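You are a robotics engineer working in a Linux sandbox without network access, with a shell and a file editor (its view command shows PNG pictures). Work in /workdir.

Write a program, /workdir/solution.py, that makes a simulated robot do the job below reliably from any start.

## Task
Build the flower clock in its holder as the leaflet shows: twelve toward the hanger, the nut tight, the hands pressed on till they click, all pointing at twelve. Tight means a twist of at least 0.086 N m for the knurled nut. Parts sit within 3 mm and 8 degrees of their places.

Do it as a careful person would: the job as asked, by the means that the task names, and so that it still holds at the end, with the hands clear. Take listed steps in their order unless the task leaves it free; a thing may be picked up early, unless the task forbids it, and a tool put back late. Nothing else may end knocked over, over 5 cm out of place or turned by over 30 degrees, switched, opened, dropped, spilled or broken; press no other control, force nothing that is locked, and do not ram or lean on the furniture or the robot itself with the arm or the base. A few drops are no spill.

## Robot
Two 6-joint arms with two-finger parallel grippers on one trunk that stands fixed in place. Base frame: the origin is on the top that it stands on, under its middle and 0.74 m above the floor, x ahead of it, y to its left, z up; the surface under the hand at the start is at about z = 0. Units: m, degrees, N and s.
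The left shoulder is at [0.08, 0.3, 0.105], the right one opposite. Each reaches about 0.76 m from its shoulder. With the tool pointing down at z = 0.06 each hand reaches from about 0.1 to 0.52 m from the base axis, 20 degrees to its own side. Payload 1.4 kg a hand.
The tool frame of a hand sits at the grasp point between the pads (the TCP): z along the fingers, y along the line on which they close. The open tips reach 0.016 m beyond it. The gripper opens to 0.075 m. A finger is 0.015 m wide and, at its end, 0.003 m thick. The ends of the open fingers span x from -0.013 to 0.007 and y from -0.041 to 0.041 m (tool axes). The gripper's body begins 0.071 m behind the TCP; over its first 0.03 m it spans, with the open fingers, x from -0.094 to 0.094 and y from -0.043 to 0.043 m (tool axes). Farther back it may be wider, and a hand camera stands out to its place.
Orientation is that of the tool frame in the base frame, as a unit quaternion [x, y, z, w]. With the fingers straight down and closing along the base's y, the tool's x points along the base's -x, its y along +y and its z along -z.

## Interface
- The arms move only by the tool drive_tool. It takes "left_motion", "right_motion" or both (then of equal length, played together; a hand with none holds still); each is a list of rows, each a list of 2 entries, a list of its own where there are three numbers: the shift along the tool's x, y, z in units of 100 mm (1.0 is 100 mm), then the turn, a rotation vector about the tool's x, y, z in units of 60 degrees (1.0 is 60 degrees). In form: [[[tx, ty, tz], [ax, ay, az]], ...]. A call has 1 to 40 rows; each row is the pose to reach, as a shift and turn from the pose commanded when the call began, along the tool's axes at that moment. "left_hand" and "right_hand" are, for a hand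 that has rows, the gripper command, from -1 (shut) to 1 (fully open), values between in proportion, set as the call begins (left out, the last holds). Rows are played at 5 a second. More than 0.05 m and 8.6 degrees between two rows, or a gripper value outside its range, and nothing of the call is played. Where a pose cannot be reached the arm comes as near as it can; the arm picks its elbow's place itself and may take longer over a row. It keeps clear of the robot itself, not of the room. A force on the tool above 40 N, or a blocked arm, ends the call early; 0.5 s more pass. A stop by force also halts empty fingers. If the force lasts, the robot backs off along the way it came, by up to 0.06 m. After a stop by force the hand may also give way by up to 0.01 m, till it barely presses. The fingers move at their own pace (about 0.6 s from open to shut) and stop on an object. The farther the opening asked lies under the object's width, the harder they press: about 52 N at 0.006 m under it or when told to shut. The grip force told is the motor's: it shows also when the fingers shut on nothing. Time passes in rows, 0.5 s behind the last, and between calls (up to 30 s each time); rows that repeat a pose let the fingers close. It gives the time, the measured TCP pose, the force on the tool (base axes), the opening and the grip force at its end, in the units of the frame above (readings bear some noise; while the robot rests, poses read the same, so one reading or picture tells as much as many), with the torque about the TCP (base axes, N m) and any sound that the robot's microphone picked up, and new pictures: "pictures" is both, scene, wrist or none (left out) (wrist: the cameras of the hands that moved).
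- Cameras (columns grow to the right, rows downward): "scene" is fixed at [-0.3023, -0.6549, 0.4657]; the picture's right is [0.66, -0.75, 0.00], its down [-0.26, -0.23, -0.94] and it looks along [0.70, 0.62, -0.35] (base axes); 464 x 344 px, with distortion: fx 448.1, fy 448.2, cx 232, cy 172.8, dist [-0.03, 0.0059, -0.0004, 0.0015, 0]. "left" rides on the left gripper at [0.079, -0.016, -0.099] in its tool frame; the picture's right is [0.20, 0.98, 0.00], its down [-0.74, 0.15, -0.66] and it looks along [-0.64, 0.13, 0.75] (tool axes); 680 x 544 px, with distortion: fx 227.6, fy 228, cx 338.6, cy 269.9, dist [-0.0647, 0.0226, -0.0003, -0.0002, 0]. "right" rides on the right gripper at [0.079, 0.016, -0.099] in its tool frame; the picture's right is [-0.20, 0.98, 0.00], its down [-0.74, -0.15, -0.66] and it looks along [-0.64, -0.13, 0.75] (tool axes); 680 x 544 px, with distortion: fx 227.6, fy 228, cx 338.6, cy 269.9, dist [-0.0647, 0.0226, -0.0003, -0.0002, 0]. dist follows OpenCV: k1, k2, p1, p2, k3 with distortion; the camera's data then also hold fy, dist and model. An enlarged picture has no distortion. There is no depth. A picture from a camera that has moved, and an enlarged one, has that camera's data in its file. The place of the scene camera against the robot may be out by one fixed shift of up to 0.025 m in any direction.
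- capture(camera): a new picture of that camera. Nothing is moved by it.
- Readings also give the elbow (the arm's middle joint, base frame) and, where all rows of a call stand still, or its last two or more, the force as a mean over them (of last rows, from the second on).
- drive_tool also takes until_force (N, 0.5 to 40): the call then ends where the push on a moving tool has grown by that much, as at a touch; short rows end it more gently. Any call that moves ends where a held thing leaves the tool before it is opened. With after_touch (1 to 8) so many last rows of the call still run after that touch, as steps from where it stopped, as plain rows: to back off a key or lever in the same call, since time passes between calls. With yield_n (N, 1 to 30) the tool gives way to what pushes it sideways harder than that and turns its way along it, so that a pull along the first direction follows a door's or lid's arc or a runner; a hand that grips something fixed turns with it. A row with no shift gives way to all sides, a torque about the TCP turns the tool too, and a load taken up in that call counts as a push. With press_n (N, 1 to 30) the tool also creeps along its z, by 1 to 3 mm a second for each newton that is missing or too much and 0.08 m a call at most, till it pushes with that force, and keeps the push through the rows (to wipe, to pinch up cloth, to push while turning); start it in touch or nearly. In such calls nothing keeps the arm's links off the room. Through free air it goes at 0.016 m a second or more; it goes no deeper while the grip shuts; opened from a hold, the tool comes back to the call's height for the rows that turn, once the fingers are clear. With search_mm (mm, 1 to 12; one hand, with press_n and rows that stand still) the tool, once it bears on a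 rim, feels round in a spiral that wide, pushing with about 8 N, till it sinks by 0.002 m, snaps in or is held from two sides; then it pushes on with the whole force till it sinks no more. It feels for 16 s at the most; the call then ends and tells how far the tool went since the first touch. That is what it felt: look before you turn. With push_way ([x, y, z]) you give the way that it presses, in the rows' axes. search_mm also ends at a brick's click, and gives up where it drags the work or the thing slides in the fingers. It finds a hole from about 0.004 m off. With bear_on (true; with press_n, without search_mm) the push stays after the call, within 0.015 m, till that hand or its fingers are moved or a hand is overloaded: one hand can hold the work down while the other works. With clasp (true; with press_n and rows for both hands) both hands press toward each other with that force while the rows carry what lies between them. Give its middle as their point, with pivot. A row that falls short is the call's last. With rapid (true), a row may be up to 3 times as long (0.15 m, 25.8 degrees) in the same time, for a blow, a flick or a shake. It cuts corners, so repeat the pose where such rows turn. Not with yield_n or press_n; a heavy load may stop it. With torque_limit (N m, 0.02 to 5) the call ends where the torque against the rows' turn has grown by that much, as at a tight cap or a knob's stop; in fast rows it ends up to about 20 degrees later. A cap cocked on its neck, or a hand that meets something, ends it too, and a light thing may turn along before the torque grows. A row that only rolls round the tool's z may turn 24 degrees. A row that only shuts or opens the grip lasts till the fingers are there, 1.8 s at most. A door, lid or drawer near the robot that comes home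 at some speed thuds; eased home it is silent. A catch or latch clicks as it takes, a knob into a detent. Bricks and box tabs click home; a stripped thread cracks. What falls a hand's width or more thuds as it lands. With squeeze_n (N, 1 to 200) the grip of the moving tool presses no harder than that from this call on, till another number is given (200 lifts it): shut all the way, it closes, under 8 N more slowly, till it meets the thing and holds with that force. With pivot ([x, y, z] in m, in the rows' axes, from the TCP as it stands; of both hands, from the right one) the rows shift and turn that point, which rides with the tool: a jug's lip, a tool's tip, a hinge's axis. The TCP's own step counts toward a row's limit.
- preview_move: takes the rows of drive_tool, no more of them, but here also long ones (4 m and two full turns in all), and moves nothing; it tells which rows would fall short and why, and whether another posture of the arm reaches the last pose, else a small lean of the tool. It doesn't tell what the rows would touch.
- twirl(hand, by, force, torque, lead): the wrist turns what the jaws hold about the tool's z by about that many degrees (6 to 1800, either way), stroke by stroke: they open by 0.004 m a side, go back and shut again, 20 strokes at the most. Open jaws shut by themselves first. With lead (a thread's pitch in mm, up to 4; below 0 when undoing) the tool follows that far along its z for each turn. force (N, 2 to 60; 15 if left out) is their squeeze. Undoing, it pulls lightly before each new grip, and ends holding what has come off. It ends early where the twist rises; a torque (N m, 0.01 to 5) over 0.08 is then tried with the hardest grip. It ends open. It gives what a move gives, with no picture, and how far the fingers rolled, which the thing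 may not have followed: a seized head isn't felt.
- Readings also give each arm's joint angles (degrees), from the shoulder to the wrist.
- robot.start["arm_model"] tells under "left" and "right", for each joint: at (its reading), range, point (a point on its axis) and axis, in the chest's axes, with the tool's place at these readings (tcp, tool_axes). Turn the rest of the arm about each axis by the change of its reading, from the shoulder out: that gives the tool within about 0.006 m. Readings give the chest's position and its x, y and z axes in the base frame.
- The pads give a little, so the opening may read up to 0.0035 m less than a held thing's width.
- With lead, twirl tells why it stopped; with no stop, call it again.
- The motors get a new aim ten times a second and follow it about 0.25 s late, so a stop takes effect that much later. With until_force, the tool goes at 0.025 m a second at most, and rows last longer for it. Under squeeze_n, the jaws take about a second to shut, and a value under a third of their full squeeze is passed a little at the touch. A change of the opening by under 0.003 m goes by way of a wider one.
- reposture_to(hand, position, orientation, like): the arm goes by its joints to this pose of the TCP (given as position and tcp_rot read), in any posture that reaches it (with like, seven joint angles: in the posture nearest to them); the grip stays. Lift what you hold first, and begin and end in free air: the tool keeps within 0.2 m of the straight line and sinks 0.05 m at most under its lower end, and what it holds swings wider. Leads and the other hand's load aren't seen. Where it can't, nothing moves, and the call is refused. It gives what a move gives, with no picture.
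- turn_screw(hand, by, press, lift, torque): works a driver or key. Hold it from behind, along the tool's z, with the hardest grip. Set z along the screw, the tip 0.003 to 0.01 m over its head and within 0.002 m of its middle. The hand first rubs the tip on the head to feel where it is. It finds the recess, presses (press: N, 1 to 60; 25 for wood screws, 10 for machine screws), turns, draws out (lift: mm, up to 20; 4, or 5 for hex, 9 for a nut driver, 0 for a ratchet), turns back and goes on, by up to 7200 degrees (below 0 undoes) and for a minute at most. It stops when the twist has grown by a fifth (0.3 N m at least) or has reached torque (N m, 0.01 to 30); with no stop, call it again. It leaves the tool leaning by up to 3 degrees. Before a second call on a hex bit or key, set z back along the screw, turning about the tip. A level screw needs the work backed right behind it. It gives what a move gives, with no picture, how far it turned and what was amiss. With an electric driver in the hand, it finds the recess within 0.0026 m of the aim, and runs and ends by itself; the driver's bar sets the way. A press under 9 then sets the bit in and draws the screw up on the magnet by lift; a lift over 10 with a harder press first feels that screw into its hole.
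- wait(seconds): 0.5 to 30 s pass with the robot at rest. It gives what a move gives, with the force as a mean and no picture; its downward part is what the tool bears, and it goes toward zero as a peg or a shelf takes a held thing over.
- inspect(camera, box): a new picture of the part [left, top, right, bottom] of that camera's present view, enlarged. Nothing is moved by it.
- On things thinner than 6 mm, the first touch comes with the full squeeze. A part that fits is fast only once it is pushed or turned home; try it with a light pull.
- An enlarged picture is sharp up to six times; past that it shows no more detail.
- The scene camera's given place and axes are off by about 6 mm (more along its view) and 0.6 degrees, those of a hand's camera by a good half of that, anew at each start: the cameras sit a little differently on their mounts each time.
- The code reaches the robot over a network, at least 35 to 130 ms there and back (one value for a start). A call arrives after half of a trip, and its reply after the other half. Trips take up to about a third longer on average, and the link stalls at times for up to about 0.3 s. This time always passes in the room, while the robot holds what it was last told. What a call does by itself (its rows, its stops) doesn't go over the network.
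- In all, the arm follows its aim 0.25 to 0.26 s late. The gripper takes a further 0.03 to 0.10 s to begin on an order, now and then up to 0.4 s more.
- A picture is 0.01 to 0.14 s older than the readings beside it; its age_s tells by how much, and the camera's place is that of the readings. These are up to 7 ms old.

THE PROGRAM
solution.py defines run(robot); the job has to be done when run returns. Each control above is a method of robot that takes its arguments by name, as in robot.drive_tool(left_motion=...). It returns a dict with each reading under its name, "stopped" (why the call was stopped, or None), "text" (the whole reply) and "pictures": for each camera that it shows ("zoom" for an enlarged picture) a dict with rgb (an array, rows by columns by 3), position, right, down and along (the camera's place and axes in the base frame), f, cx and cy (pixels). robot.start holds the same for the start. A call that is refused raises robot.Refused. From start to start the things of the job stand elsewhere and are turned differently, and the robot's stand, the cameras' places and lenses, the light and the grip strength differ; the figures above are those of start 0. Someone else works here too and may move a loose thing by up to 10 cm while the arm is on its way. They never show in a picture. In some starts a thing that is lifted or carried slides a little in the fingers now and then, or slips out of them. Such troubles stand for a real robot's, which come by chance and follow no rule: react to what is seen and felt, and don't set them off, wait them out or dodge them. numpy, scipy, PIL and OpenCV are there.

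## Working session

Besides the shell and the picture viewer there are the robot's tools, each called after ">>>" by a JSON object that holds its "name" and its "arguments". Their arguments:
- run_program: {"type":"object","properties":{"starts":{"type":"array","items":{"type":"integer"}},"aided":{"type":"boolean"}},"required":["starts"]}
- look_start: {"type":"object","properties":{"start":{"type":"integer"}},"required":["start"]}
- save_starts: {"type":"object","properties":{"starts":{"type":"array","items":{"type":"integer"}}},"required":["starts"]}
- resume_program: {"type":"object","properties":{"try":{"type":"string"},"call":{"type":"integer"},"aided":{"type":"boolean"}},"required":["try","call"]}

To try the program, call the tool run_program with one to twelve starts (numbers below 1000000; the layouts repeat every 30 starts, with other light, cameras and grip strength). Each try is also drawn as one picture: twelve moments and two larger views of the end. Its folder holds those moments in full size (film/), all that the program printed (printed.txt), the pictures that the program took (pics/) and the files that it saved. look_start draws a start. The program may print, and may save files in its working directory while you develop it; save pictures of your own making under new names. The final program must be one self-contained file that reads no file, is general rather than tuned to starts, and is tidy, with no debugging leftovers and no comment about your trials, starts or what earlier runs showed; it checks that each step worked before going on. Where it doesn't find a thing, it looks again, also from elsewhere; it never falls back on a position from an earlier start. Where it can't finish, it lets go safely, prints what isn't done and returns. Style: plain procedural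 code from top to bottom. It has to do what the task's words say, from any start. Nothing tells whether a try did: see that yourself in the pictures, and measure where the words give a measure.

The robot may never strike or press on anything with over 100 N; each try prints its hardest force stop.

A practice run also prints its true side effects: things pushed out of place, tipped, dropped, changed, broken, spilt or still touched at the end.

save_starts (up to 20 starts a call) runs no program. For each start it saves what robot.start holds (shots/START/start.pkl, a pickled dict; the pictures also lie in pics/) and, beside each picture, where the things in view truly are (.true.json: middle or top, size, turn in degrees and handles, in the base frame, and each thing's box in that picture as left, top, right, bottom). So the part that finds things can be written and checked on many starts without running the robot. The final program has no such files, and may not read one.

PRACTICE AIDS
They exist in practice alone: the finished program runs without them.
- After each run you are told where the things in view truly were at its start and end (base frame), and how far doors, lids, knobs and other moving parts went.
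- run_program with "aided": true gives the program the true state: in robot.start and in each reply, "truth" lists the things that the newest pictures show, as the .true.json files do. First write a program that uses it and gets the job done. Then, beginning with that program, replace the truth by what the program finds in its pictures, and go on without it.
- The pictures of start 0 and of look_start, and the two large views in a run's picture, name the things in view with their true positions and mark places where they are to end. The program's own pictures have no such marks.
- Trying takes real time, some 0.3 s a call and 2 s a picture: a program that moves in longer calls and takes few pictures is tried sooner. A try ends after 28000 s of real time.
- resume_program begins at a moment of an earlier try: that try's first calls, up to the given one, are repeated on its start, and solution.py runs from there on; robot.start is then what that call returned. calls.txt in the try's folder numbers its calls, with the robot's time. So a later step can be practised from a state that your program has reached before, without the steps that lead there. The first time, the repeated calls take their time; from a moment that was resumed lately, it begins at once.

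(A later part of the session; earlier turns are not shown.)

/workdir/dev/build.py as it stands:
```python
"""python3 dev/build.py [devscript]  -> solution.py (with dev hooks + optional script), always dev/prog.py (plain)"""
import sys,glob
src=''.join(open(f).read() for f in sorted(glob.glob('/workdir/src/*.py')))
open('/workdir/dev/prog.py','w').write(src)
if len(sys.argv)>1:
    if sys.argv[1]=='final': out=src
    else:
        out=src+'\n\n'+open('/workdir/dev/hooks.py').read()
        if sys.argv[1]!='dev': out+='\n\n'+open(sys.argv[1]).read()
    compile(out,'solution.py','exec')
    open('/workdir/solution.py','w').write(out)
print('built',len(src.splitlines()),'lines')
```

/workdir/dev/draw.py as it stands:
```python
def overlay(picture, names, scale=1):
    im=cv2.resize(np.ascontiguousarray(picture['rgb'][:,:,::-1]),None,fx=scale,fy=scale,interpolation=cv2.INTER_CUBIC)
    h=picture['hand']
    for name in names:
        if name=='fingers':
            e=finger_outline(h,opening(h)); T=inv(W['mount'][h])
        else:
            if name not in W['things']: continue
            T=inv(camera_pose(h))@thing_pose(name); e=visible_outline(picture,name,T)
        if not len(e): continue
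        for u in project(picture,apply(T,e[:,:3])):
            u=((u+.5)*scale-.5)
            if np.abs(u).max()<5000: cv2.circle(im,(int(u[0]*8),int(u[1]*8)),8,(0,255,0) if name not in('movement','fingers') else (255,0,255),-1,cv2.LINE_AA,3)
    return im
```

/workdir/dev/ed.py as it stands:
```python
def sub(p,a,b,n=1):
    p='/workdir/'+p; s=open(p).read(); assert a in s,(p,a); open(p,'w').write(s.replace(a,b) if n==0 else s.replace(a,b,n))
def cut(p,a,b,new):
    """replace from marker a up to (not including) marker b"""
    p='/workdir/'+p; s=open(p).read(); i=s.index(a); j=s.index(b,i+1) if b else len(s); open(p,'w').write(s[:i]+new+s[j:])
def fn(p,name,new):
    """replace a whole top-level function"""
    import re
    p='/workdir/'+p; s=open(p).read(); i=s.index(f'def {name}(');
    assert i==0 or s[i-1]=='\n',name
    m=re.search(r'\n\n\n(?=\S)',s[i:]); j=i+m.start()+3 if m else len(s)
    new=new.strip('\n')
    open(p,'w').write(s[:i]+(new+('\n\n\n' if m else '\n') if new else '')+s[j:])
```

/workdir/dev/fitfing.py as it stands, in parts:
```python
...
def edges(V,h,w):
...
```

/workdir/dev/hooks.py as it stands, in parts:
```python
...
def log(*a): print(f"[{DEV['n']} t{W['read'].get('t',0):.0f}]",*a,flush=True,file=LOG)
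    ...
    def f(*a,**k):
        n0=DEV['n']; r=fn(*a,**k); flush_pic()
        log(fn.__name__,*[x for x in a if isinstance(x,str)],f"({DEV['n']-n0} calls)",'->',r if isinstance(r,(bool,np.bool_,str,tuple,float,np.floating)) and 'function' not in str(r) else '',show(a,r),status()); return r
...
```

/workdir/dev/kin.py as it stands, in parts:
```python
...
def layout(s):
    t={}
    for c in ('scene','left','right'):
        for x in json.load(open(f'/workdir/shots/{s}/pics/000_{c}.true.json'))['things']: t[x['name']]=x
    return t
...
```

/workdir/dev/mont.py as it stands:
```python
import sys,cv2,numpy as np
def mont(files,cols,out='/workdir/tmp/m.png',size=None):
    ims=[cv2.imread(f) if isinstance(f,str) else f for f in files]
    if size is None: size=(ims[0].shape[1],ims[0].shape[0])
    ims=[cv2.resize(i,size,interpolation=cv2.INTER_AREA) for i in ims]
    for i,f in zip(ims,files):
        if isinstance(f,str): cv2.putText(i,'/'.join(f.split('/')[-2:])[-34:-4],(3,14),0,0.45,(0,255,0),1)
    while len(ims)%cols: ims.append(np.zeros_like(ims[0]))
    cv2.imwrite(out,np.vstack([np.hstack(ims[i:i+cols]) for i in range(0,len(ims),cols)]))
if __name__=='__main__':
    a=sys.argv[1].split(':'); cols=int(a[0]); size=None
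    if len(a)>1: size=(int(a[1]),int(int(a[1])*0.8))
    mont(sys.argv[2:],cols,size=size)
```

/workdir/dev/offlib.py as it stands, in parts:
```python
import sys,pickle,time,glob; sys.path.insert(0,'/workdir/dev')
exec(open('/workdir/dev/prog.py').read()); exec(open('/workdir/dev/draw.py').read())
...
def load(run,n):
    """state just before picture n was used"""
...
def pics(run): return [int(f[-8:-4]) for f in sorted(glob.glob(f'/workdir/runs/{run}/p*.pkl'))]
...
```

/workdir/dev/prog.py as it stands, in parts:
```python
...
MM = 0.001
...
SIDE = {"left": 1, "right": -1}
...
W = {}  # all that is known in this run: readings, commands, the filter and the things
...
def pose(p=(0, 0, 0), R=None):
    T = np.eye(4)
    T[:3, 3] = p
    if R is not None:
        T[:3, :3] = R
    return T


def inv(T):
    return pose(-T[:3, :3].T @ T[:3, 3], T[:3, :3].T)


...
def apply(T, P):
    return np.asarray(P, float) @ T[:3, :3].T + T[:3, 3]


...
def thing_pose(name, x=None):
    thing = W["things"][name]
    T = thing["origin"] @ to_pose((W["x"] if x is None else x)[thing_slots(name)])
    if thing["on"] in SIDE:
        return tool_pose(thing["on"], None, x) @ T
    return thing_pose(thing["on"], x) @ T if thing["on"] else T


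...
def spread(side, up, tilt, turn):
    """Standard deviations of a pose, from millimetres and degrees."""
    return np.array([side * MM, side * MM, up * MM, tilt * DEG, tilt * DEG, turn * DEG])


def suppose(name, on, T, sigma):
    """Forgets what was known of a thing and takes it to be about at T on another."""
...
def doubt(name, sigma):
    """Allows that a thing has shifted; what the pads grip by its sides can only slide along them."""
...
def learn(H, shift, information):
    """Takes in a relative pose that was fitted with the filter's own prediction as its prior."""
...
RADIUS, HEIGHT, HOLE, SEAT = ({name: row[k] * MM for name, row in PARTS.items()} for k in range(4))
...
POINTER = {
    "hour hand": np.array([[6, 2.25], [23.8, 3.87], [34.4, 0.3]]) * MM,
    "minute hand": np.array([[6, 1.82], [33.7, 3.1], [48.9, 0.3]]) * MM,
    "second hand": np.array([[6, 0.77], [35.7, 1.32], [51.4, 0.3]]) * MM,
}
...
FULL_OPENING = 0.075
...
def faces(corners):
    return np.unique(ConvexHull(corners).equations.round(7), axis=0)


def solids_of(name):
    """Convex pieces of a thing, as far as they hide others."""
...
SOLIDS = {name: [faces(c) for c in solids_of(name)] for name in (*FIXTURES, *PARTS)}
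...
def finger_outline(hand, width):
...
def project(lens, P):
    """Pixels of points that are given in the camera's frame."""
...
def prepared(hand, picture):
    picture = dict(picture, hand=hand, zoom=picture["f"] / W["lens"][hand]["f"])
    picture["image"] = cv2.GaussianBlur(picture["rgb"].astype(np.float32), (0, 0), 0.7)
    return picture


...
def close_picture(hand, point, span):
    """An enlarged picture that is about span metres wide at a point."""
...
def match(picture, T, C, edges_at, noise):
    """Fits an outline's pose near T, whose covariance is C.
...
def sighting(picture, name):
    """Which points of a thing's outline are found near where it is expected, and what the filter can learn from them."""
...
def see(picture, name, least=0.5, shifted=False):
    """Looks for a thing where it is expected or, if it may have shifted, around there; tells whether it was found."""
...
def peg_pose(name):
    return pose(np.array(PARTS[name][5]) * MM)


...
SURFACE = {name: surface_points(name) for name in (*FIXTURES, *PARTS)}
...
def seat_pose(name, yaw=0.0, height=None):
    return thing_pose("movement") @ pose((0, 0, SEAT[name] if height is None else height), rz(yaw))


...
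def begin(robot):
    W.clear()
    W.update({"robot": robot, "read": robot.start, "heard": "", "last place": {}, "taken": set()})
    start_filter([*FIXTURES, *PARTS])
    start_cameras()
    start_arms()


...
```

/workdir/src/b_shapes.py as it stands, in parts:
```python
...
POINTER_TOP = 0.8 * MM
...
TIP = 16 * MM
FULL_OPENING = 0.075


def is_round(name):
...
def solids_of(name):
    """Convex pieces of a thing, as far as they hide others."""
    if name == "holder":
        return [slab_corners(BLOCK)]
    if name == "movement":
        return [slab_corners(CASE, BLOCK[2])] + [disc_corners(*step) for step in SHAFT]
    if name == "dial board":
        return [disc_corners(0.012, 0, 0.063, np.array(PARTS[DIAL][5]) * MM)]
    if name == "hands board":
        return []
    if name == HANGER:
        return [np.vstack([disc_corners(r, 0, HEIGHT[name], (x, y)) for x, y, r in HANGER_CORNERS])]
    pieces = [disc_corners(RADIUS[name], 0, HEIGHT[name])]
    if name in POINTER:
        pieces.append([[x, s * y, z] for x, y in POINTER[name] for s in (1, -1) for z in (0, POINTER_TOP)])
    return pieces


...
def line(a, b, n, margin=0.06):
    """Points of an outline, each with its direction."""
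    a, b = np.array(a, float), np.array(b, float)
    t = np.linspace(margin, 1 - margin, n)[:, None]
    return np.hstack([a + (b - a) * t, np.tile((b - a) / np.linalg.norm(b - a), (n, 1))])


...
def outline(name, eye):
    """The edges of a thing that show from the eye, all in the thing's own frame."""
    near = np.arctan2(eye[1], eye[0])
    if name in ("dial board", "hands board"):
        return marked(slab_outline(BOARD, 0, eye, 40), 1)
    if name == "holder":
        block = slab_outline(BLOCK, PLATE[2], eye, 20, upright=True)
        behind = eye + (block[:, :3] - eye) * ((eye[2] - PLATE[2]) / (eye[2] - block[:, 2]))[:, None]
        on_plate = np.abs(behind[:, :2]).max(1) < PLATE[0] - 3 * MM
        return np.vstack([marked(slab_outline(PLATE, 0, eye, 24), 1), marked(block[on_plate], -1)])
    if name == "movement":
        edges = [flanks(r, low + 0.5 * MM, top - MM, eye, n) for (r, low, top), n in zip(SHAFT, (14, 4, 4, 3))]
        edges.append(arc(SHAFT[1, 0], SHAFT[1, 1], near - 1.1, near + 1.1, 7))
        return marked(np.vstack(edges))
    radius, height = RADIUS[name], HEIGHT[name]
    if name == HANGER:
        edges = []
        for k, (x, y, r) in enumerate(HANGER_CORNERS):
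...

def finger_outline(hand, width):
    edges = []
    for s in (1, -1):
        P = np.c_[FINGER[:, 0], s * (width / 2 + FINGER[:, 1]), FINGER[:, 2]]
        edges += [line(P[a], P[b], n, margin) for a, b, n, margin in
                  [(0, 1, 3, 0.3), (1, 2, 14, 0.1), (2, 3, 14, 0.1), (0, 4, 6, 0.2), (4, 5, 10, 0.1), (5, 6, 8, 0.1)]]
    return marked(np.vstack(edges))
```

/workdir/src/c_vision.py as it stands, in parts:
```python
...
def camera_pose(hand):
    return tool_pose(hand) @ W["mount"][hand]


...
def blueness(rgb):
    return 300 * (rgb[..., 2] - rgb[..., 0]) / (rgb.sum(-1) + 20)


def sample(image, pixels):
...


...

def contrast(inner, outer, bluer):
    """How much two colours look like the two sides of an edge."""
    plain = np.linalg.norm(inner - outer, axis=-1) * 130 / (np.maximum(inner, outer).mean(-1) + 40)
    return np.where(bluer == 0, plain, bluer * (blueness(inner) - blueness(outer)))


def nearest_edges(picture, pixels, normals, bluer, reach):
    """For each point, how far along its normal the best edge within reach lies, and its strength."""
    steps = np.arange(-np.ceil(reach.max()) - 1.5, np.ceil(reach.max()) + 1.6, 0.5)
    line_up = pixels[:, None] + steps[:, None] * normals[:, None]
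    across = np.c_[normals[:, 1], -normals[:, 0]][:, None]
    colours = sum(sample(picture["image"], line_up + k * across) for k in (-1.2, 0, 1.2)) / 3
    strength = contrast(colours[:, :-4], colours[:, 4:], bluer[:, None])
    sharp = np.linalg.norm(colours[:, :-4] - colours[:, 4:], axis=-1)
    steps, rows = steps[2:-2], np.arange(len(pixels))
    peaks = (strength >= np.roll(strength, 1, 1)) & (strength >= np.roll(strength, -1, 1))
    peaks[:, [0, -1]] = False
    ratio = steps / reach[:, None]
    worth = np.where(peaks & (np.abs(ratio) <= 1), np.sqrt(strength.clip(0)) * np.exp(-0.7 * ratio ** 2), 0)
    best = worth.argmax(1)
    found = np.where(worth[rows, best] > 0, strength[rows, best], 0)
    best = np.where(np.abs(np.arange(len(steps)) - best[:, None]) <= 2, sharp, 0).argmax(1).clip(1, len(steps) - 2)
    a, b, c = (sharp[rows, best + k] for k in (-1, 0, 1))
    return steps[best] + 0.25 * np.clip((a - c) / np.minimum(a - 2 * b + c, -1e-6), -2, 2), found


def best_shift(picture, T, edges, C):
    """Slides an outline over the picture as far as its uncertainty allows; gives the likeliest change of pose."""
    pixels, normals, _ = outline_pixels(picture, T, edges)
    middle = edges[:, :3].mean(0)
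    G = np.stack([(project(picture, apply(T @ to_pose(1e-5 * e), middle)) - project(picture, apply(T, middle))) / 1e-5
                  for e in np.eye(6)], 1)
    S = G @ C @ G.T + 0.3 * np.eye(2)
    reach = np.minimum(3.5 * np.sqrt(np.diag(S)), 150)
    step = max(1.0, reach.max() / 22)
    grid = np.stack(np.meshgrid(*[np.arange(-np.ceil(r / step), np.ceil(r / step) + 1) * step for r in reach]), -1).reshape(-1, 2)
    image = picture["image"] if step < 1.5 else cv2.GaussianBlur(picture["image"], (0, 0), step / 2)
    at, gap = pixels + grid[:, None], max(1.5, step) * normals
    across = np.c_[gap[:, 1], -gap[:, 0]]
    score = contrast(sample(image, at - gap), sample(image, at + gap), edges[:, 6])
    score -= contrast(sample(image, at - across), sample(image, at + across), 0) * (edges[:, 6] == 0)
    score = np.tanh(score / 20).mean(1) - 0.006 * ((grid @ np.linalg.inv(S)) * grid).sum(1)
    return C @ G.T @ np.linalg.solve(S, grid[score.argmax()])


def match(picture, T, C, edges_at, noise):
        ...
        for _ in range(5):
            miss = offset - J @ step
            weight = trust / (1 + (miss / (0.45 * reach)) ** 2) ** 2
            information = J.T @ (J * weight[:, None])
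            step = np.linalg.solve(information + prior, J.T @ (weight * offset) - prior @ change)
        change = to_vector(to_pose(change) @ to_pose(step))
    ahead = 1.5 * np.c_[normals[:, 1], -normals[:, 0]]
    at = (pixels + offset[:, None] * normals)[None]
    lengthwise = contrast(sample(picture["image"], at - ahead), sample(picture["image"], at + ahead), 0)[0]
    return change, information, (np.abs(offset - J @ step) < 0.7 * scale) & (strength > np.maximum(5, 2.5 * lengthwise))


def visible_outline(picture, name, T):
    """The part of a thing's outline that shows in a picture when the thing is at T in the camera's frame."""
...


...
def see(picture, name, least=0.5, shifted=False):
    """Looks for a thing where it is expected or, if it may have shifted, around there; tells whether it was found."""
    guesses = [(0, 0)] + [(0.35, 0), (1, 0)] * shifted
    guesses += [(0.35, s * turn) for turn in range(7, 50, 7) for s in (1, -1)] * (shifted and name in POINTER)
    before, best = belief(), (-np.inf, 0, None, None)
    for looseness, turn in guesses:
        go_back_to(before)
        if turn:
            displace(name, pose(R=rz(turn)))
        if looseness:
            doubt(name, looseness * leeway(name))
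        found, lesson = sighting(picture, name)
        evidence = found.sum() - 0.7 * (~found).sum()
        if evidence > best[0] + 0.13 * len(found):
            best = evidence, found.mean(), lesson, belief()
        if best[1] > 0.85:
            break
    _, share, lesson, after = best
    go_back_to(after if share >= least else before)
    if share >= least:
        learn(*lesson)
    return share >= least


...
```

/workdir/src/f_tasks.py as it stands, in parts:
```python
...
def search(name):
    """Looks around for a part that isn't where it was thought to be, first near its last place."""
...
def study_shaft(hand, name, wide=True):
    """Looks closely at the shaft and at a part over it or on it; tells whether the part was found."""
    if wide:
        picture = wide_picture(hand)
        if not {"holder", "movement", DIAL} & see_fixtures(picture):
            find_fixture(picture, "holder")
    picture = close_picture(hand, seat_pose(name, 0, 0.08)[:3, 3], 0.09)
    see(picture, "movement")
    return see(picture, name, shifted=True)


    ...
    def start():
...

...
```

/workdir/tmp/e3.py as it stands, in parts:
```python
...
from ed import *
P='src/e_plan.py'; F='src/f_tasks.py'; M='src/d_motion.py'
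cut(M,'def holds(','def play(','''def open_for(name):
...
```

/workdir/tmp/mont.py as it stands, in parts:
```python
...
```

View /workdir/tmp/m.png

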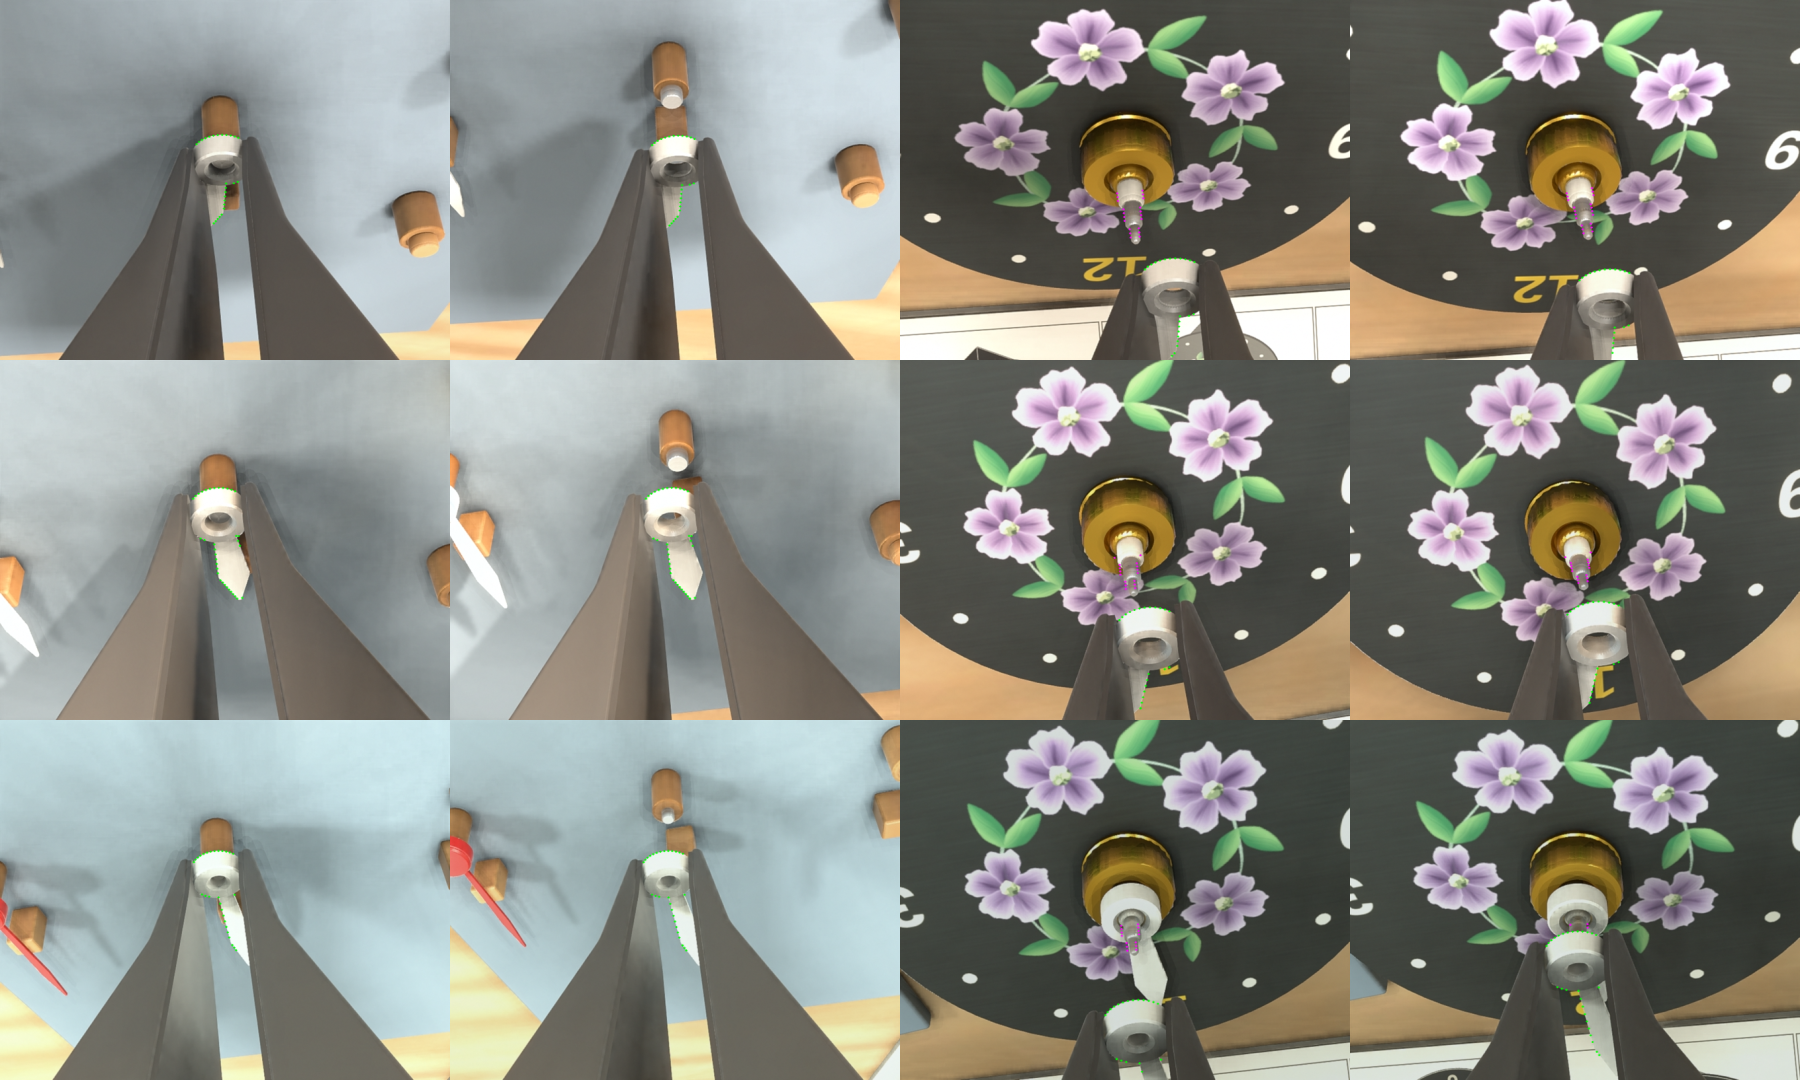

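```bash
cd /workdir && python3 - <<'E'
import sys; sys.path.insert(0,'/workdir/dev')
from ed import *
sub('src/f_tasks.py','''    picture = close_picture(hand, seat_pose(name, 0, 0.08)[:3, 3], 0.09)
    see(picture, "movement")
    return''','''    middle = (seat_pose(name, 0, 0.08)[:3, 3] + apply(thing_pose(name), SURFACE[name].mean(0))) / 2
    picture = close_picture(hand, middle, 0.1)
    see(picture, "movement")
    return''')
E
python3 dev/build.py; cat > dev/t_share.py <<'E'
exec(open('/workdir/dev/offlib.py').read())
import re,collections
SH={'dial board':'dB','hands board':'hB','holder':'H','movement':'M'}
def SHORT(n): return SH.get(n) or (n.split()[0 if n in POINTER else 1][:4])
res=collections.defaultdict(list)
for run in sys.argv[1:]:
    old={}
    for l in open(f'/workdir/runs/{run}/log.txt'):
        m=re.search(r'pic (\d+) . x\S+ (.*)',l)
        if m: old[int(m[1])]=re.findall(r'([A-Za-z]+)([+-])(\d+)',m[2])
    for n in pics(run)[::2]:
        if n not in old: continue
        p=load(run,n)
        for s,ok,v in old[n]:
            name=[k for k in W['things'] if SHORT(k)==s]
            if not name or name[0] in POINTER: continue
            name=name[0]; f,les=sighting(p,name)
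            if ok=='+' and int(v)>=55:
                res[s+('z' if p['zoom']>1.1 else 'w')].append((int(v),f.mean()*100))
                if f.mean()>.5: learn(*les)
for k,v in sorted(res.items()):
    v=np.array(v); print(k,len(v),'old',np.percentile(v[:,0],[5,50]),'new',np.percentile(v[:,1],[1,5,20,50]).round(),'below .55:',(v[:,1]<55).mean().round(2))
E
(python3 dev/t_share.py 017_start33 017_start40 017_start31 > tmp/a.txt &  python3 dev/t_share.py 017_start44 017_start35 017_start32 017_start30 > tmp/b.txt; wait); cat tmp/a.txt; echo; cat tmp/b.txt
cat > tmp/t_mount.py <<'E'
exec(open('/workdir/dev/offlib.py').read())
class R: pass
out=[]
for s in range(20):
    R.start=pickle.load(open(f'/workdir/shots/{s}/start.pkl','rb')); begin(R)
    for h in SIDE:
        p=prepared(h,W['lens'][h]); e=finger_outline(h,FULL_OPENING)
        out.append(max(match(p,pose((0,0,d*MM))@inv(W['mount'][h]),W['mount_doubt'][h],lambda at:e,.6)[2].mean() for d in (0,-6,6,-12,12)))
print(np.sort(out))
E
python3 tmp/t_mount.py
```

```text
built 2170 lines
Hw 52 old [60.3 83.5] new [48. 55. 68. 81.] below .55: 0.06
Hz 11 old [68. 85.] new [58. 64. 76. 80.] below .55: 0.0
Mw 28 old [62. 73.] new [ 8. 14. 23. 41.] below .55: 0.86
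Mz 67 old [64.9 90. ] new [13. 21. 31. 62.] below .55: 0.42
dBw 37 old [59. 84.] new [50. 51. 59. 81.] below .55: 0.14
dialw 34 old [59.3 74. ] new [42. 43. 55. 65.] below .55: 0.24
dialz 23 old [74.7 87. ] new [41. 48. 70. 74.] below .55: 0.13
gaskw 3 old [71.8 79. ] new [63. 63. 65. 70.] below .55: 0.0
gaskz 13 old [68. 79.] new [58. 61. 67. 71.] below .55: 0.0
hBw 33 old [56. 70.] new [46. 51. 59. 69.] below .55: 0.15
hangw 5 old [80. 93.] new [75. 76. 77. 82.] below .55: 0.0
hangz 16 old [79.  95.5] new [48. 72. 88. 90.] below .55: 0.06
nutw 3 old [67.3 70. ] new [43. 44. 46. 50.] below .55: 0.67
nutz 35 old [79.8 96. ] new [57. 61. 64. 73.] below .55: 0.0
spacw 5 old [80.4 88. ] new [72. 73. 78. 89.] below .55: 0.0
spacz 15 old [67.1 80. ] new [47. 49. 54. 69.] below .55: 0.27
washw 3 old [73. 91.] new [54. 56. 64. 79.] below .55: 0.33
washz 12 old [64.15 81.  ] new [48. 49. 60. 66.] below .55: 0.17

Hw 75 old [60. 85.] new [45. 55. 67. 75.] below .55: 0.05
Hz 2 old [86.2 88. ] new [75. 76. 77. 81.] below .55: 0.0
Mw 55 old [56.7 72. ] new [ 5.  7. 27. 39.] below .55: 0.78
Mz 42 old [79. 95.] new [45. 50. 61. 78.] below .55: 0.1
dBw 48 old [61.7 74.5] new [53. 56. 61. 71.] below .55: 0.06
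dialw 52 old [65.  87.5] new [44. 48. 62. 79.] below .55: 0.12
dialz 10 old [80.45 85.5 ] new [67. 67. 70. 73.] below .55: 0.0
gaskw 4 old [74.8 86.5] new [63. 63. 65. 70.] below .55: 0.0
gaskz 16 old [72. 84.] new [56. 59. 71. 74.] below .55: 0.0
hBw 50 old [62. 72.] new [44. 55. 61. 70.] below .55: 0.06
hangw 5 old [92. 97.] new [83. 84. 86. 89.] below .55: 0.0
hangz 26 old [76.25 96.  ] new [59. 71. 83. 89.] below .55: 0.0
nutw 3 old [64.2 75. ] new [37. 39. 44. 56.] below .55: 0.33
nutz 8 old [86.35 94.  ] new [59. 59. 64. 72.] below .55: 0.0
spacw 5 old [75. 79.] new [69. 69. 69. 70.] below .55: 0.0
spacz 14 old [65.3 80. ] new [53. 54. 60. 71.] below .55: 0.07
washw 3 old [80.7 96. ] new [72. 72. 73. 75.] below .55: 0.0
washz 10 old [72.15 78.5 ] new [55. 57. 62. 65.] below .55: 0.1
[0.8  0.81 0.85 0.87 0.88 0.89 0.9  0.91 0.91 0.92 0.92 0.92 0.92 0.92 0.92 0.92 0.93 0.94 0.94 0.94 0.94 0.94 0.95 0.95 0.95 0.95 0.95 0.95 0.95 0.95 0.95 0.95 0.95 0.95 0.96 0.96 0.96 0.96 0.96
 0.96]
```

```bash
cd /workdir && sed -i 's/np.maximum(5, 2.5 \* lengthwise)/np.maximum(5, 1.1 * lengthwise)/' src/c_vision.py && python3 dev/build.py; (python3 dev/t_share.py 017_start33 017_start40 017_start31 > tmp/a.txt &  python3 dev/t_share.py 017_start44 017_start35 017_start32 017_start30 > tmp/b.txt; wait); cat tmp/a.txt; echo; grep -v "w " tmp/b.txt; python3 tmp/t_mount.py | cut -c1-60;  python3 dev/t_track.py | cut -c1-45 | paste - - - 
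```

```text
built 2170 lines
Hw 52 old [60.3 83.5] new [55. 56. 72. 83.] below .55: 0.04
Hz 11 old [68. 85.] new [61. 66. 76. 81.] below .55: 0.0
Mw 28 old [62. 73.] new [34. 45. 49. 63.] below .55: 0.25
Mz 67 old [64.9 90. ] new [41. 43. 55. 82.] below .55: 0.21
dBw 37 old [59. 84.] new [55. 57. 60. 82.] below .55: 0.03
dialw 34 old [59.3 74. ] new [53. 54. 61. 71.] below .55: 0.09
dialz 23 old [74.7 87. ] new [49. 55. 75. 86.] below .55: 0.09
gaskw 3 old [71.8 79. ] new [72. 72. 74. 79.] below .55: 0.0
gaskz 13 old [68. 79.] new [58. 63. 73. 77.] below .55: 0.0
hBw 33 old [56. 70.] new [55. 56. 62. 70.] below .55: 0.03
hangw 5 old [80. 93.] new [78. 80. 86. 93.] below .55: 0.0
hangz 16 old [79.  95.5] new [56. 78. 91. 95.] below .55: 0.06
nutw 3 old [67.3 70. ] new [52. 54. 60. 72.] below .55: 0.33
nutz 35 old [79.8 96. ] new [76. 79. 83. 92.] below .55: 0.0
spacw 5 old [80.4 88. ] new [72. 74. 81. 92.] below .55: 0.0
spacz 15 old [67.1 80. ] new [59. 62. 64. 76.] below .55: 0.0
washw 3 old [73. 91.] new [68. 70. 76. 89.] below .55: 0.0
washz 12 old [64.15 81.  ] new [58. 63. 71. 80.] below .55: 0.0

[0.85 0.86 0.91 0.94 0.94 0.95 0.95 0.96 0.96 0.96 0.96 0.97
 1.  ]
017_start33 hour hand	638:1 0.92/26 [ 2.2 -0.  18.2] spin-20  2.3s	640:1 0.96/26 [ 2.2 -0.  18.2] spin-20  0.1s
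645:1 0.96/23 [ 2.2 -0.  18.3] spin-20 [ -8.4	648:1 0.90/20 [ 2.2 -0.  18.3] spin-20 [ -5.1	655:1 1.00/26 [ 2.2 -0.  18.2] spin-20 [-6.6 
669:1 0.96/25 [ 2.1 -0.  18.1] spin-21 [-6.8 	672:1 0.94/18 [ 2.1 -0.  18.2] spin-21 [ -6.5	675:1 0.96/25 [ 2.1 -0.  18.2] spin-21 [ -8.9
683:1 1.00/25 [ 2.1 -0.  18.1] spin-21 [-8.2 	695:1 0.91/23 [ 2.1 -0.  18.2] spin-21 [-7.7 	017_start43 hour hand
671:1 0.97/35 [ 0.7  0.1 16.6] spin-1  0.1s	673:1 0.97/35 [ 0.7  0.1 16.6] spin-1  0.1s	679:1 0.81/21 [ 0.7  0.1 16.6] spin-24 [ -2.8
682:1 1.00/21 [ 0.8  0.  16.7] spin-24 [ -2.6	690:1 1.00/21 [ 0.8  0.  16.7] spin-24 [-1.9 	695:1 0.92/13 [ 0.8  0.  16.8] spin-23 [-1.3 
698:1 0.95/22 [ 0.8  0.  16.8] spin-23 [ -1.9	701:1 1.00/22 [ 0.8  0.  16.8] spin-23 [ -4.5	711:1 1.00/22 [ 0.8  0.1 16.8] spin-23 [-0.7 
720:1 1.00/21 [ 0.9  0.1 16.7] spin-23 [-1.7 	017_start38 minute hand	766:1 0.96/28 [ 2.4  0.  16. ] spin-0  0.1s
768:1 0.96/28 [ 2.4 -0.  16. ] spin-0  0.1s	773:1 0.89/19 [ 2.4 -0.  15.9] spin0 [ -3.3  	778:1 0.93/27 [ 2.5 -0.  15.9] spin0 [-3.2 -0
788:1 0.96/26 [ 2.5 -0.  15.8] spin0 [-1.1  0	791:1 0.79/19 [ 2.5 -0.  15.8] spin14 [ -1.8 	794:1 0.88/24 [ 2.5 -0.  15.8] spin0 [ -4.   
800:1 0.92/26 [ 2.6 -0.  15.7] spin0 [-4.4  0		
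```

```bash
cd /workdir && python3 - <<'E'
import sys; sys.path.insert(0,'/workdir/dev')
from ed import *
B='src/b_shapes.py'; C='src/c_vision.py'
fn(B,'marked','''
def marked(points, inside=ANY):
    """Adds how the inside of an outline, which runs anticlockwise, differs from the outside."""
    return np.c_[points, np.full(len(points), inside)]
''')
sub(B,'FULL_OPENING = 0.075\n','FULL_OPENING = 0.075\nANY, BLUER, WARMER, WHITER = 0, 1, -1, 2\n')
sub(B,'eye, 40), 1)','eye, 40), BLUER)')
sub(B,'eye, 24), 1), marked(block[on_plate], -1)','eye, 24), BLUER), marked(block[on_plate], WARMER)')
cut(B,'''    if name in POINTER:
        shape = POINTER[name]''','def finger_outline','''    if name not in POINTER:
        return marked(np.vstack(edges))
    shape = np.c_[POINTER[name], [POINTER_TOP / 2] * 3]
    edges[1] = edges[1][(edges[1][:, 0] < 0) | (np.abs(edges[1][:, 1]) > shape[0, 1] + MM)]
    sides = [line(a, b, 9, 0.1) for side in (shape * [1, -1, 1], shape[::-1]) for a, b in zip(side, side[1:])]
    return np.vstack([marked(np.vstack(edges)), marked(np.vstack(sides), WARMER if name == "second hand" else WHITER)])


''')
fn(C,'contrast','''
def contrast(inner, outer, inside):
    """How much two colours look like the two sides of an edge."""
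    scale = 130 / (np.maximum(inner, outer).mean(-1) + 40)
    return np.select([inside == ANY, inside == WHITER],
                     [np.linalg.norm(inner - outer, axis=-1) * scale, 1.7 * (inner.min(-1) - outer.min(-1)) * scale],
                     inside * (blueness(inner) - blueness(outer)))
''')
s=open('/workdir/'+C).read()
i=s.index('def nearest_edges'); j=s.index('def best_shift')
s=s[:i]+s[i:j].replace('bluer','inside')+s[j:]
s=s.replace('sample(image, at + across), 0) * (edges[:, 6] == 0)','sample(image, at + across), ANY) * (edges[:, 6] == ANY)').replace('at + ahead), 0)[0]','at + ahead), ANY)[0]')
s=s.replace('''        evidence = found.sum() - 0.7 * (~found).sum()
''','''        evidence = found.sum() - 0.7 * (~found).sum() - 4 * (turn != 0)
''')
open('/workdir/'+C,'w').write(s)
E
python3 dev/build.py; rm tmp/m.png; python3 dev/t_track.py | cut -c1-70 | paste - - - 
cat > dev/t_hands.py <<'E'
exec(open('/workdir/dev/offlib.py').read())
for run in sys.argv[1:]:
    out=[]
    for n in pics(run):
        p=load(run,n)
        if p['zoom']<2: continue
        for name in POINTER:
            if name in W['things'] and W['things'][name]['on'] not in SIDE and len(visible_outline(p,name,inv(camera_pose(p['hand']))@thing_pose(name)))>45:
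                doubt(name,spread(.5,.5,2,2)); f=sighting(p,name)[0]; out.append(f"{n}{name[0]}{W['things'][name]['on'][0]}:{f.mean():.2f}")
    print(run,' '.join(out))
E
python3 dev/t_hands.py 017_start43 017_start44 017_start38
```

```text
built 2173 lines
017_start33 hour hand	638:1 0.92/26 [ 2.2 -0.  18.3] spin-20  0.8s	640:1 0.96/26 [ 2.2 -0.  18.2] spin-20  0.1s
645:1 0.74/23 [ 2.2 -0.  18.3] spin-20 [ -8.4   5.4 107.7] t8 1.9s	648:1 0.85/20 [ 2.2 -0.  18.3] spin-20 [ -5.1   0.4 110.5] t7 1.6s	655:1 1.00/26 [ 2.2 -0.  18.2] spin-20 [-6.6 -1.6 92.8] t6 0.1s
669:1 0.96/25 [ 2.1 -0.  18.1] spin-21 [-6.8  1.1 91.8] t6 0.2s	672:1 0.94/18 [ 2.1 -0.  18.2] spin-21 [ -6.5  -0.6 113.6] t6 0.1s	675:1 0.96/25 [ 2.1 -0.  18.2] spin-21 [ -9.    0.3 104.9] t7 0.1s
683:1 1.00/25 [ 2.1 -0.  18.1] spin-21 [-8.2 -2.6 95.6] t5 0.0s	695:1 0.91/23 [ 2.1 -0.  18.2] spin-21 [-7.7 -2.3 88.9] t5 0.1s	017_start43 hour hand
671:1 0.97/35 [ 0.7  0.1 16.6] spin-1  0.1s	673:1 0.97/35 [ 0.7  0.1 16.6] spin-1  0.1s	679:1 0.86/21 [ 0.7  0.1 16.6] spin-24 [ -2.8   2.9 106.9] t2 0.9s
682:1 1.00/21 [ 0.8  0.  16.7] spin-24 [ -2.6   1.1 109.1] t9 0.1s	690:1 1.00/21 [ 0.8  0.  16.7] spin-24 [-1.9  0.6 90.6] t10 0.1s	695:1 0.92/13 [ 0.8  0.  16.8] spin-23 [-1.3  0.7 82.1] t10 0.1s
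698:1 0.95/22 [ 0.8  0.  16.8] spin-23 [ -1.9  -1.5 109.6] t11 0.1s	701:1 1.00/22 [ 0.8  0.1 16.8] spin-23 [ -4.5   0.9 102.1] t12 0.1s	711:1 1.00/22 [ 0.9  0.1 16.8] spin-23 [-0.7 -0.3 91.2] t12 0.1s
720:1 1.00/21 [ 0.9  0.1 16.7] spin-23 [-1.7  0.3 84. ] t12 0.1s	017_start38 minute hand	766:1 0.96/28 [ 2.4  0.  16. ] spin-0  0.1s
768:1 0.96/28 [ 2.4 -0.  16. ] spin-0  0.1s	773:1 0.79/19 [ 2.4 -0.  16. ] spin-0 [ -3.3   0.2 113.3] t2 1.8s	778:1 0.78/27 [ 2.4 -0.  16. ] spin-0 [-3.1 -0.1 95.4] t1 2.1s
788:1 0.85/26 [ 2.4 -0.  16. ] spin-0 [-1.   0.9 89.2] t2 2.1s	791:1 0.68/19 [ 2.4 -0.1 16. ] spin0 [ -1.7  -0.2 110.7] t2 1.8s	794:1 0.74/23 [ 2.4 -0.1 15.9] spin0 [ -3.9   0.6 104.6] t1 2.1s
800:1 0.81/26 [ 2.4 -0.1 15.9] spin0 [-4.2  0.3 94.9] t0 2.2s		
017_start43 661hh:1.00 664hh:0.97 666hh:0.99 782hm:0.31 798hm:0.98 801hm:0.94 803hm:0.94 839hm:1.00 846mh:0.99 846sh:0.89 849mh:1.00 849sh:0.83 851mh:1.00 851sh:0.70 860sh:0.79 862sh:0.80 897mm:1.00 905sh:0.76 908sh:0.78 910sh:0.74 924mm:0.91 957sm:0.29 968sm:0.68 971sm:0.59 984mm:0.33 1066mm:0.20
017_start44 143sh:0.52 335hh:0.88 337hh:0.97 657hh:0.99 660hh:0.99 662hh:0.97
017_start38 155sh:0.88 326hh:0.92 646hh:0.99 649hh:0.99 651hh:0.96 697hm:0.98 708hm:1.00 711hm:0.94 713hm:0.92 746hm:1.00 757mh:1.00 757sh:0.92 760mh:1.00 760sh:0.84 762mh:0.95 762sh:0.84 768sh:0.87 888mm:0.55 896mm:0.61 934mm:0.64 939mm:0.59 942mm:0.55 944mm:0.56 988mm:0.47
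```

```bash
cd /workdir && cat > tmp/v.py <<'E'
exec(open('/workdir/dev/offlib.py').read())
ims=[]
for run,n,name in [('017_start43',908,'second hand'),('017_start43',910,'second hand'),('017_start43',914,'second hand'),('017_start38',757,'second hand')]:
    n=min(pics(run),key=lambda k:abs(k-n))
    p=load(run,n); doubt(name,spread(1,1,3,3)); see(p,name); im=overlay(p,[name],2)
    u=project(p,apply(inv(camera_pose(p['hand'])),apply(thing_pose(name),[.012,0,0])))*2
    x=int(np.clip(u[0]-250,0,im.shape[1]-500)); y=int(np.clip(u[1]-250,0,im.shape[0]-500)); ims.append(im[y:y+500,x:x+500])
mont(ims,4)
E
rm tmp/m.png; python3 tmp/v.py
```

```text
(no output)
```

View /workdir/tmp/m.png

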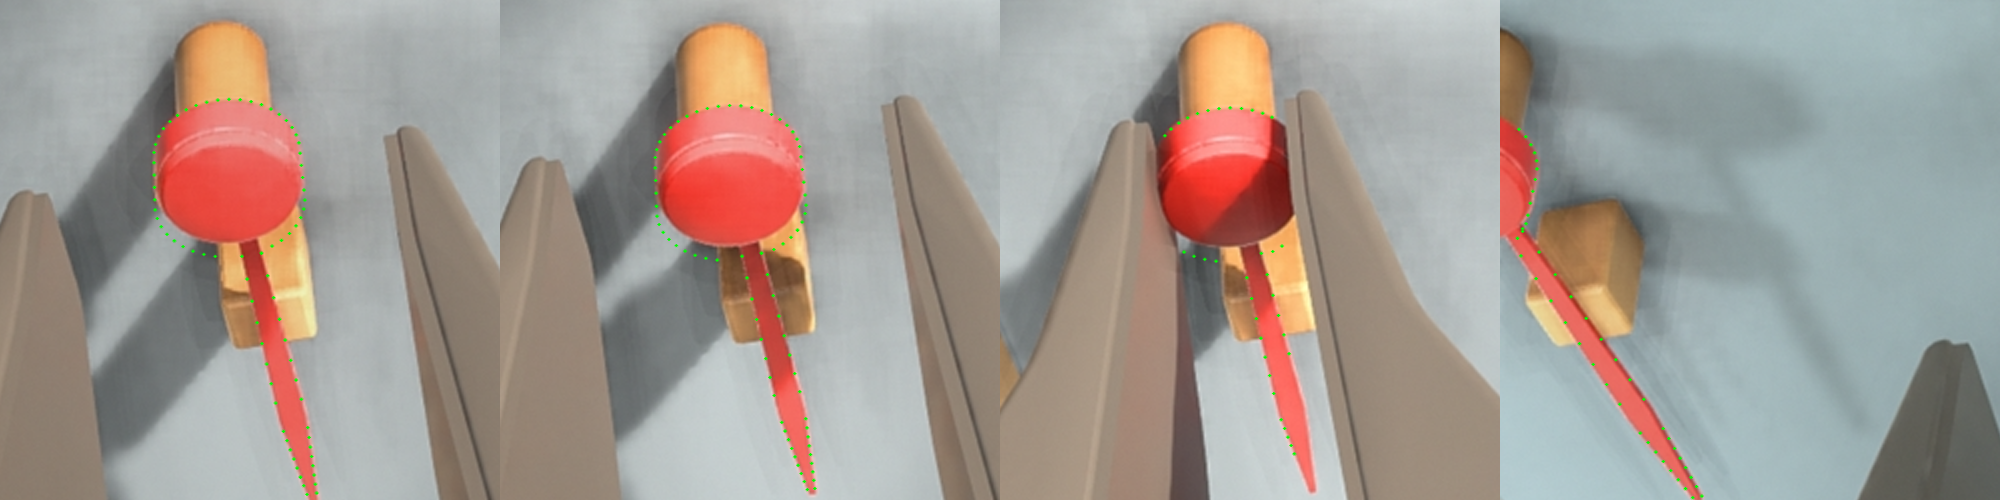

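```bash
cd /workdir && grep -h -A14 '"second hand"' shots/3/*right*.true.json shots/3/pics/*right*.true.json 2>/dev/null | tr -d ' \n' | cut -c1-400; echo; cat > tmp/v.py <<'E'
exec(open('/workdir/dev/offlib.py').read())
name='second hand'
for H in (4,4.4,4.7,5,5.3,5.6,6.5):
    HEIGHT[name]=H*MM; SOLIDS[name]=[faces(c) for c in solids_of(name)]; out=[]
    for run,n in [('017_start43',905),('017_start43',908),('017_start43',910),('017_start43',846),('017_start38',757),('017_start38',760)]:
        p=load(run,n); suppose(name,'hands board',peg_pose(name),spread(1,1,3,3)); see(p,name); f=sighting(p,name)[0]; out.append(f"{f.mean():.2f}/{len(f)}")
    print(H,out)
E
python3 tmp/v.py
```

```text
{"time_s":0.0,"things":[{"name":"steelhanger","centre":[0.364,0.446,0.021],"size":[0.03,0.066,0.001],"yaw":-127.0,"tilt":0,"foot_top_z":[0.02,0.021]},{"name":"rubbergasket","centre":[0.453,0.379,0.021],"size":[0.024,0.023,0.002],"yaw":-127.0,"tilt":0,"foot_top_z":[0.02,0.023]},{"name":"dialspacer","centre":[0.462,-0.002,0.004],"size":[0.04,0.038,0.008],"yaw":97.0,"tilt":0,"foot_top_z":[0.0,0.008],

4 ['0.88/73', '0.88/72', '0.86/72', '0.93/41', '0.91/45', '0.86/42']
4.4 ['0.94/81', '0.94/79', '0.94/78', '0.93/45', '0.92/49', '0.89/46']
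4.7 ['0.95/81', '0.97/78', '0.95/78', '0.93/45', '0.92/49', '0.85/46']
5 ['0.96/80', '0.95/78', '0.90/78', '0.93/45', '0.92/49', '0.87/46']
5.3 ['0.89/79', '0.85/78', '0.83/78', '0.93/45', '0.92/48', '0.85/46']
5.6 ['0.81/79', '0.78/78', '0.77/78', '0.91/45', '0.92/48', '0.87/46']
6.5 ['0.77/79', '0.77/78', '0.74/78', '0.91/44', '0.88/48', '0.84/45']
```

```bash
cd /workdir && python3 - <<'E'
import sys; sys.path.insert(0,'/workdir/dev')
from kin import layout
for s in (0,3,5): print([ (n,t['size'],t['foot_top_z']) for n,t in layout(s).items() if 'hand' in n and 'board' not in n])
E
grep -h "TRUTH second" runs/*/log.txt | cut -c1-150 | tail; cat dev/fithand.py | head -40
```

```text
[('hour hand', [0.012, 0.039, 0.005], [0.02, 0.025]), ('minute hand', [0.012, 0.053, 0.005], [0.02, 0.025]), ('second hand', [0.012, 0.056, 0.006], [0.02, 0.026])]
[('hour hand', [0.012, 0.039, 0.005], [0.02, 0.025]), ('minute hand', [0.012, 0.053, 0.005], [0.02, 0.025]), ('second hand', [0.012, 0.056, 0.006], [0.02, 0.026])]
[('hour hand', [0.012, 0.039, 0.005], [0.02, 0.025]), ('minute hand', [0.012, 0.053, 0.005], [0.02, 0.025]), ('second hand', [0.012, 0.056, 0.006], [0.02, 0.026])]
[845 t1141]    TRUTH second hand: c[377.  -9.  94.] z[0.091, 0.098] yaw-91.0 tilt1 
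[849 t1144]    TRUTH second hand: c[377. -10.  93.] z[0.09, 0.096] yaw-91.0 tilt1 
[856 t1149]    TRUTH second hand: c[378. -10.  93.] z[0.09, 0.096] yaw-91.0 tilt1 
[870 t1160]    TRUTH second hand: c[378.  -9.  93.] z[0.09, 0.096] yaw-91.0 tilt1 
[884 t1171]    TRUTH second hand: c[378.  -9.  93.] z[0.09, 0.096] yaw-91.0 tilt2 
[898 t1182]    TRUTH second hand: c[378.  -9.  93.] z[0.09, 0.096] yaw-90.0 tilt2 
[903 t1187]    TRUTH second hand: c[378. -10.  93.] z[0.09, 0.096] yaw-91.0 tilt0 
[957 t1270]    TRUTH second hand: c[323.  37.  95.] z[0.091, 0.099] yaw-100.0 tilt3 
exec(open('/workdir/dev/offlib.py').read())
import re,os
def model(v,eye):
    zl,rl,zt,rt,zp,w0,x1,w1,x2,R=v*MM
    near=np.arctan2(eye[1],eye[0])
    far=arc(rt,zt,near+1.6,near+2*np.pi-1.6,20); keep=np.abs(wrap((near+1.6+(2*np.pi-3.2)*(np.arange(20)+.5)/20)/DEG))>38
    e=[arc(rl,zl,near-1.45,near+1.45,20),far[keep],flanks(R,0.8*MM,4.2*MM,eye,4)]
    sh=np.array([[6*MM,w0],[x1,w1],[x2,0.3*MM]])
    for a,b in zip(sh,sh[1:]): e+=[line((a[0],s*a[1],zp),(b[0],s*b[1],zp),9,0.1) for s in (1,-1)]
    return marked(np.vstack(e))
for name,v in (('hour hand',[0,6,5,6,2,2.4,22,3.6,32,6]),('minute hand',[0,6,5,6,2,1.8,32,2.8,46,6]),('second hand',[0,6,6,6,2,.9,33,1.4,49,6])):
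    v=np.array(v,float); data=[]
    for f in sorted(glob.glob('/workdir/runs/01[5-9]*/log.txt')):
        run=f.split('/')[-2]
        for m in re.finditer(r'pic (\d+) \w x([3-6].\d) .*'+name[:4]+r'\+',open(f).read()):
            n=int(m[1])
            if not os.path.exists(f'/workdir/runs/{run}/p{n:04d}.pkl'): continue
            p=load(run,n); h=p['hand']
            if W['things'].get(name,{}).get('on')!='hands board' or opening(h)<0.02: continue
            Tb=thing_pose('hands board'); Tp=inv(Tb)@thing_pose(name)
            Tw=Tb@pose((*Tp[:2,3],0.02),rz(yaw_of(Tp))); T=inv(camera_pose(h))@Tw
            e=model(v,inv(T)[:3,3]); vis=~hidden(h,apply(Tw,e[:,:3]),name)&in_frame(p,project(p,apply(T,e[:,:3])),6)
            data.append([p,T,np.zeros(6),vis,run,n])
    C=np.diag(spread(1.0,0.8,0.7,3)**2); Pi=np.linalg.inv(C)
    for it in range(6):
        A=np.diag(1/np.array([1,.3,1,.5,1,1,3,1,3,.15])**2)*0.05; b=np.zeros(10); sh=[]
        for d in data:
            p,T,ch,vis=d[:4]; eye=inv(T)[:3,3]; e=model(v,eye)[vis]
            ch,info,share=match(p,T,C,lambda at:e,0.8); d[2]=ch; sh.append(share)
            T2=T@to_pose(ch); px,nm,J=outline_pixels(p,T2,e)
            off,st=nearest_edges(p,px,nm,e[:,6],np.full(len(e),4.0 if it<3 else 2.5))
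            w=np.clip((st-3)/10,0,1)/(1+(off/(2 if it<3 else 1))**2)/1.5**2
            Jv=np.stack([((project(p,apply(T2,model(v+0.01*k,eye)[vis][:,:3]))-px)*nm).sum(1)/0.01 for k in np.eye(10)],1)
            App=J.T@(J*w[:,None])+Pi; Apv=J.T@(Jv*w[:,None]); bp=J.T@(w*off)-Pi@ch
            A+=Jv.T@(Jv*w[:,None])-Apv.T@np.linalg.solve(App,Apv); b+=Jv.T@(w*off)-Apv.T@np.linalg.solve(App,bp)
        v=v+np.linalg.solve(A,b)
        if it in(0,5): print(name,len(data),v,f'share {np.mean(sh):.2f}')
    print('  sd',np.sqrt(np.diag(np.linalg.inv(A)))); print('  pose change',np.mean([d[2]*U for d in data],0),np.std([d[2]*U for d in data],0))
```

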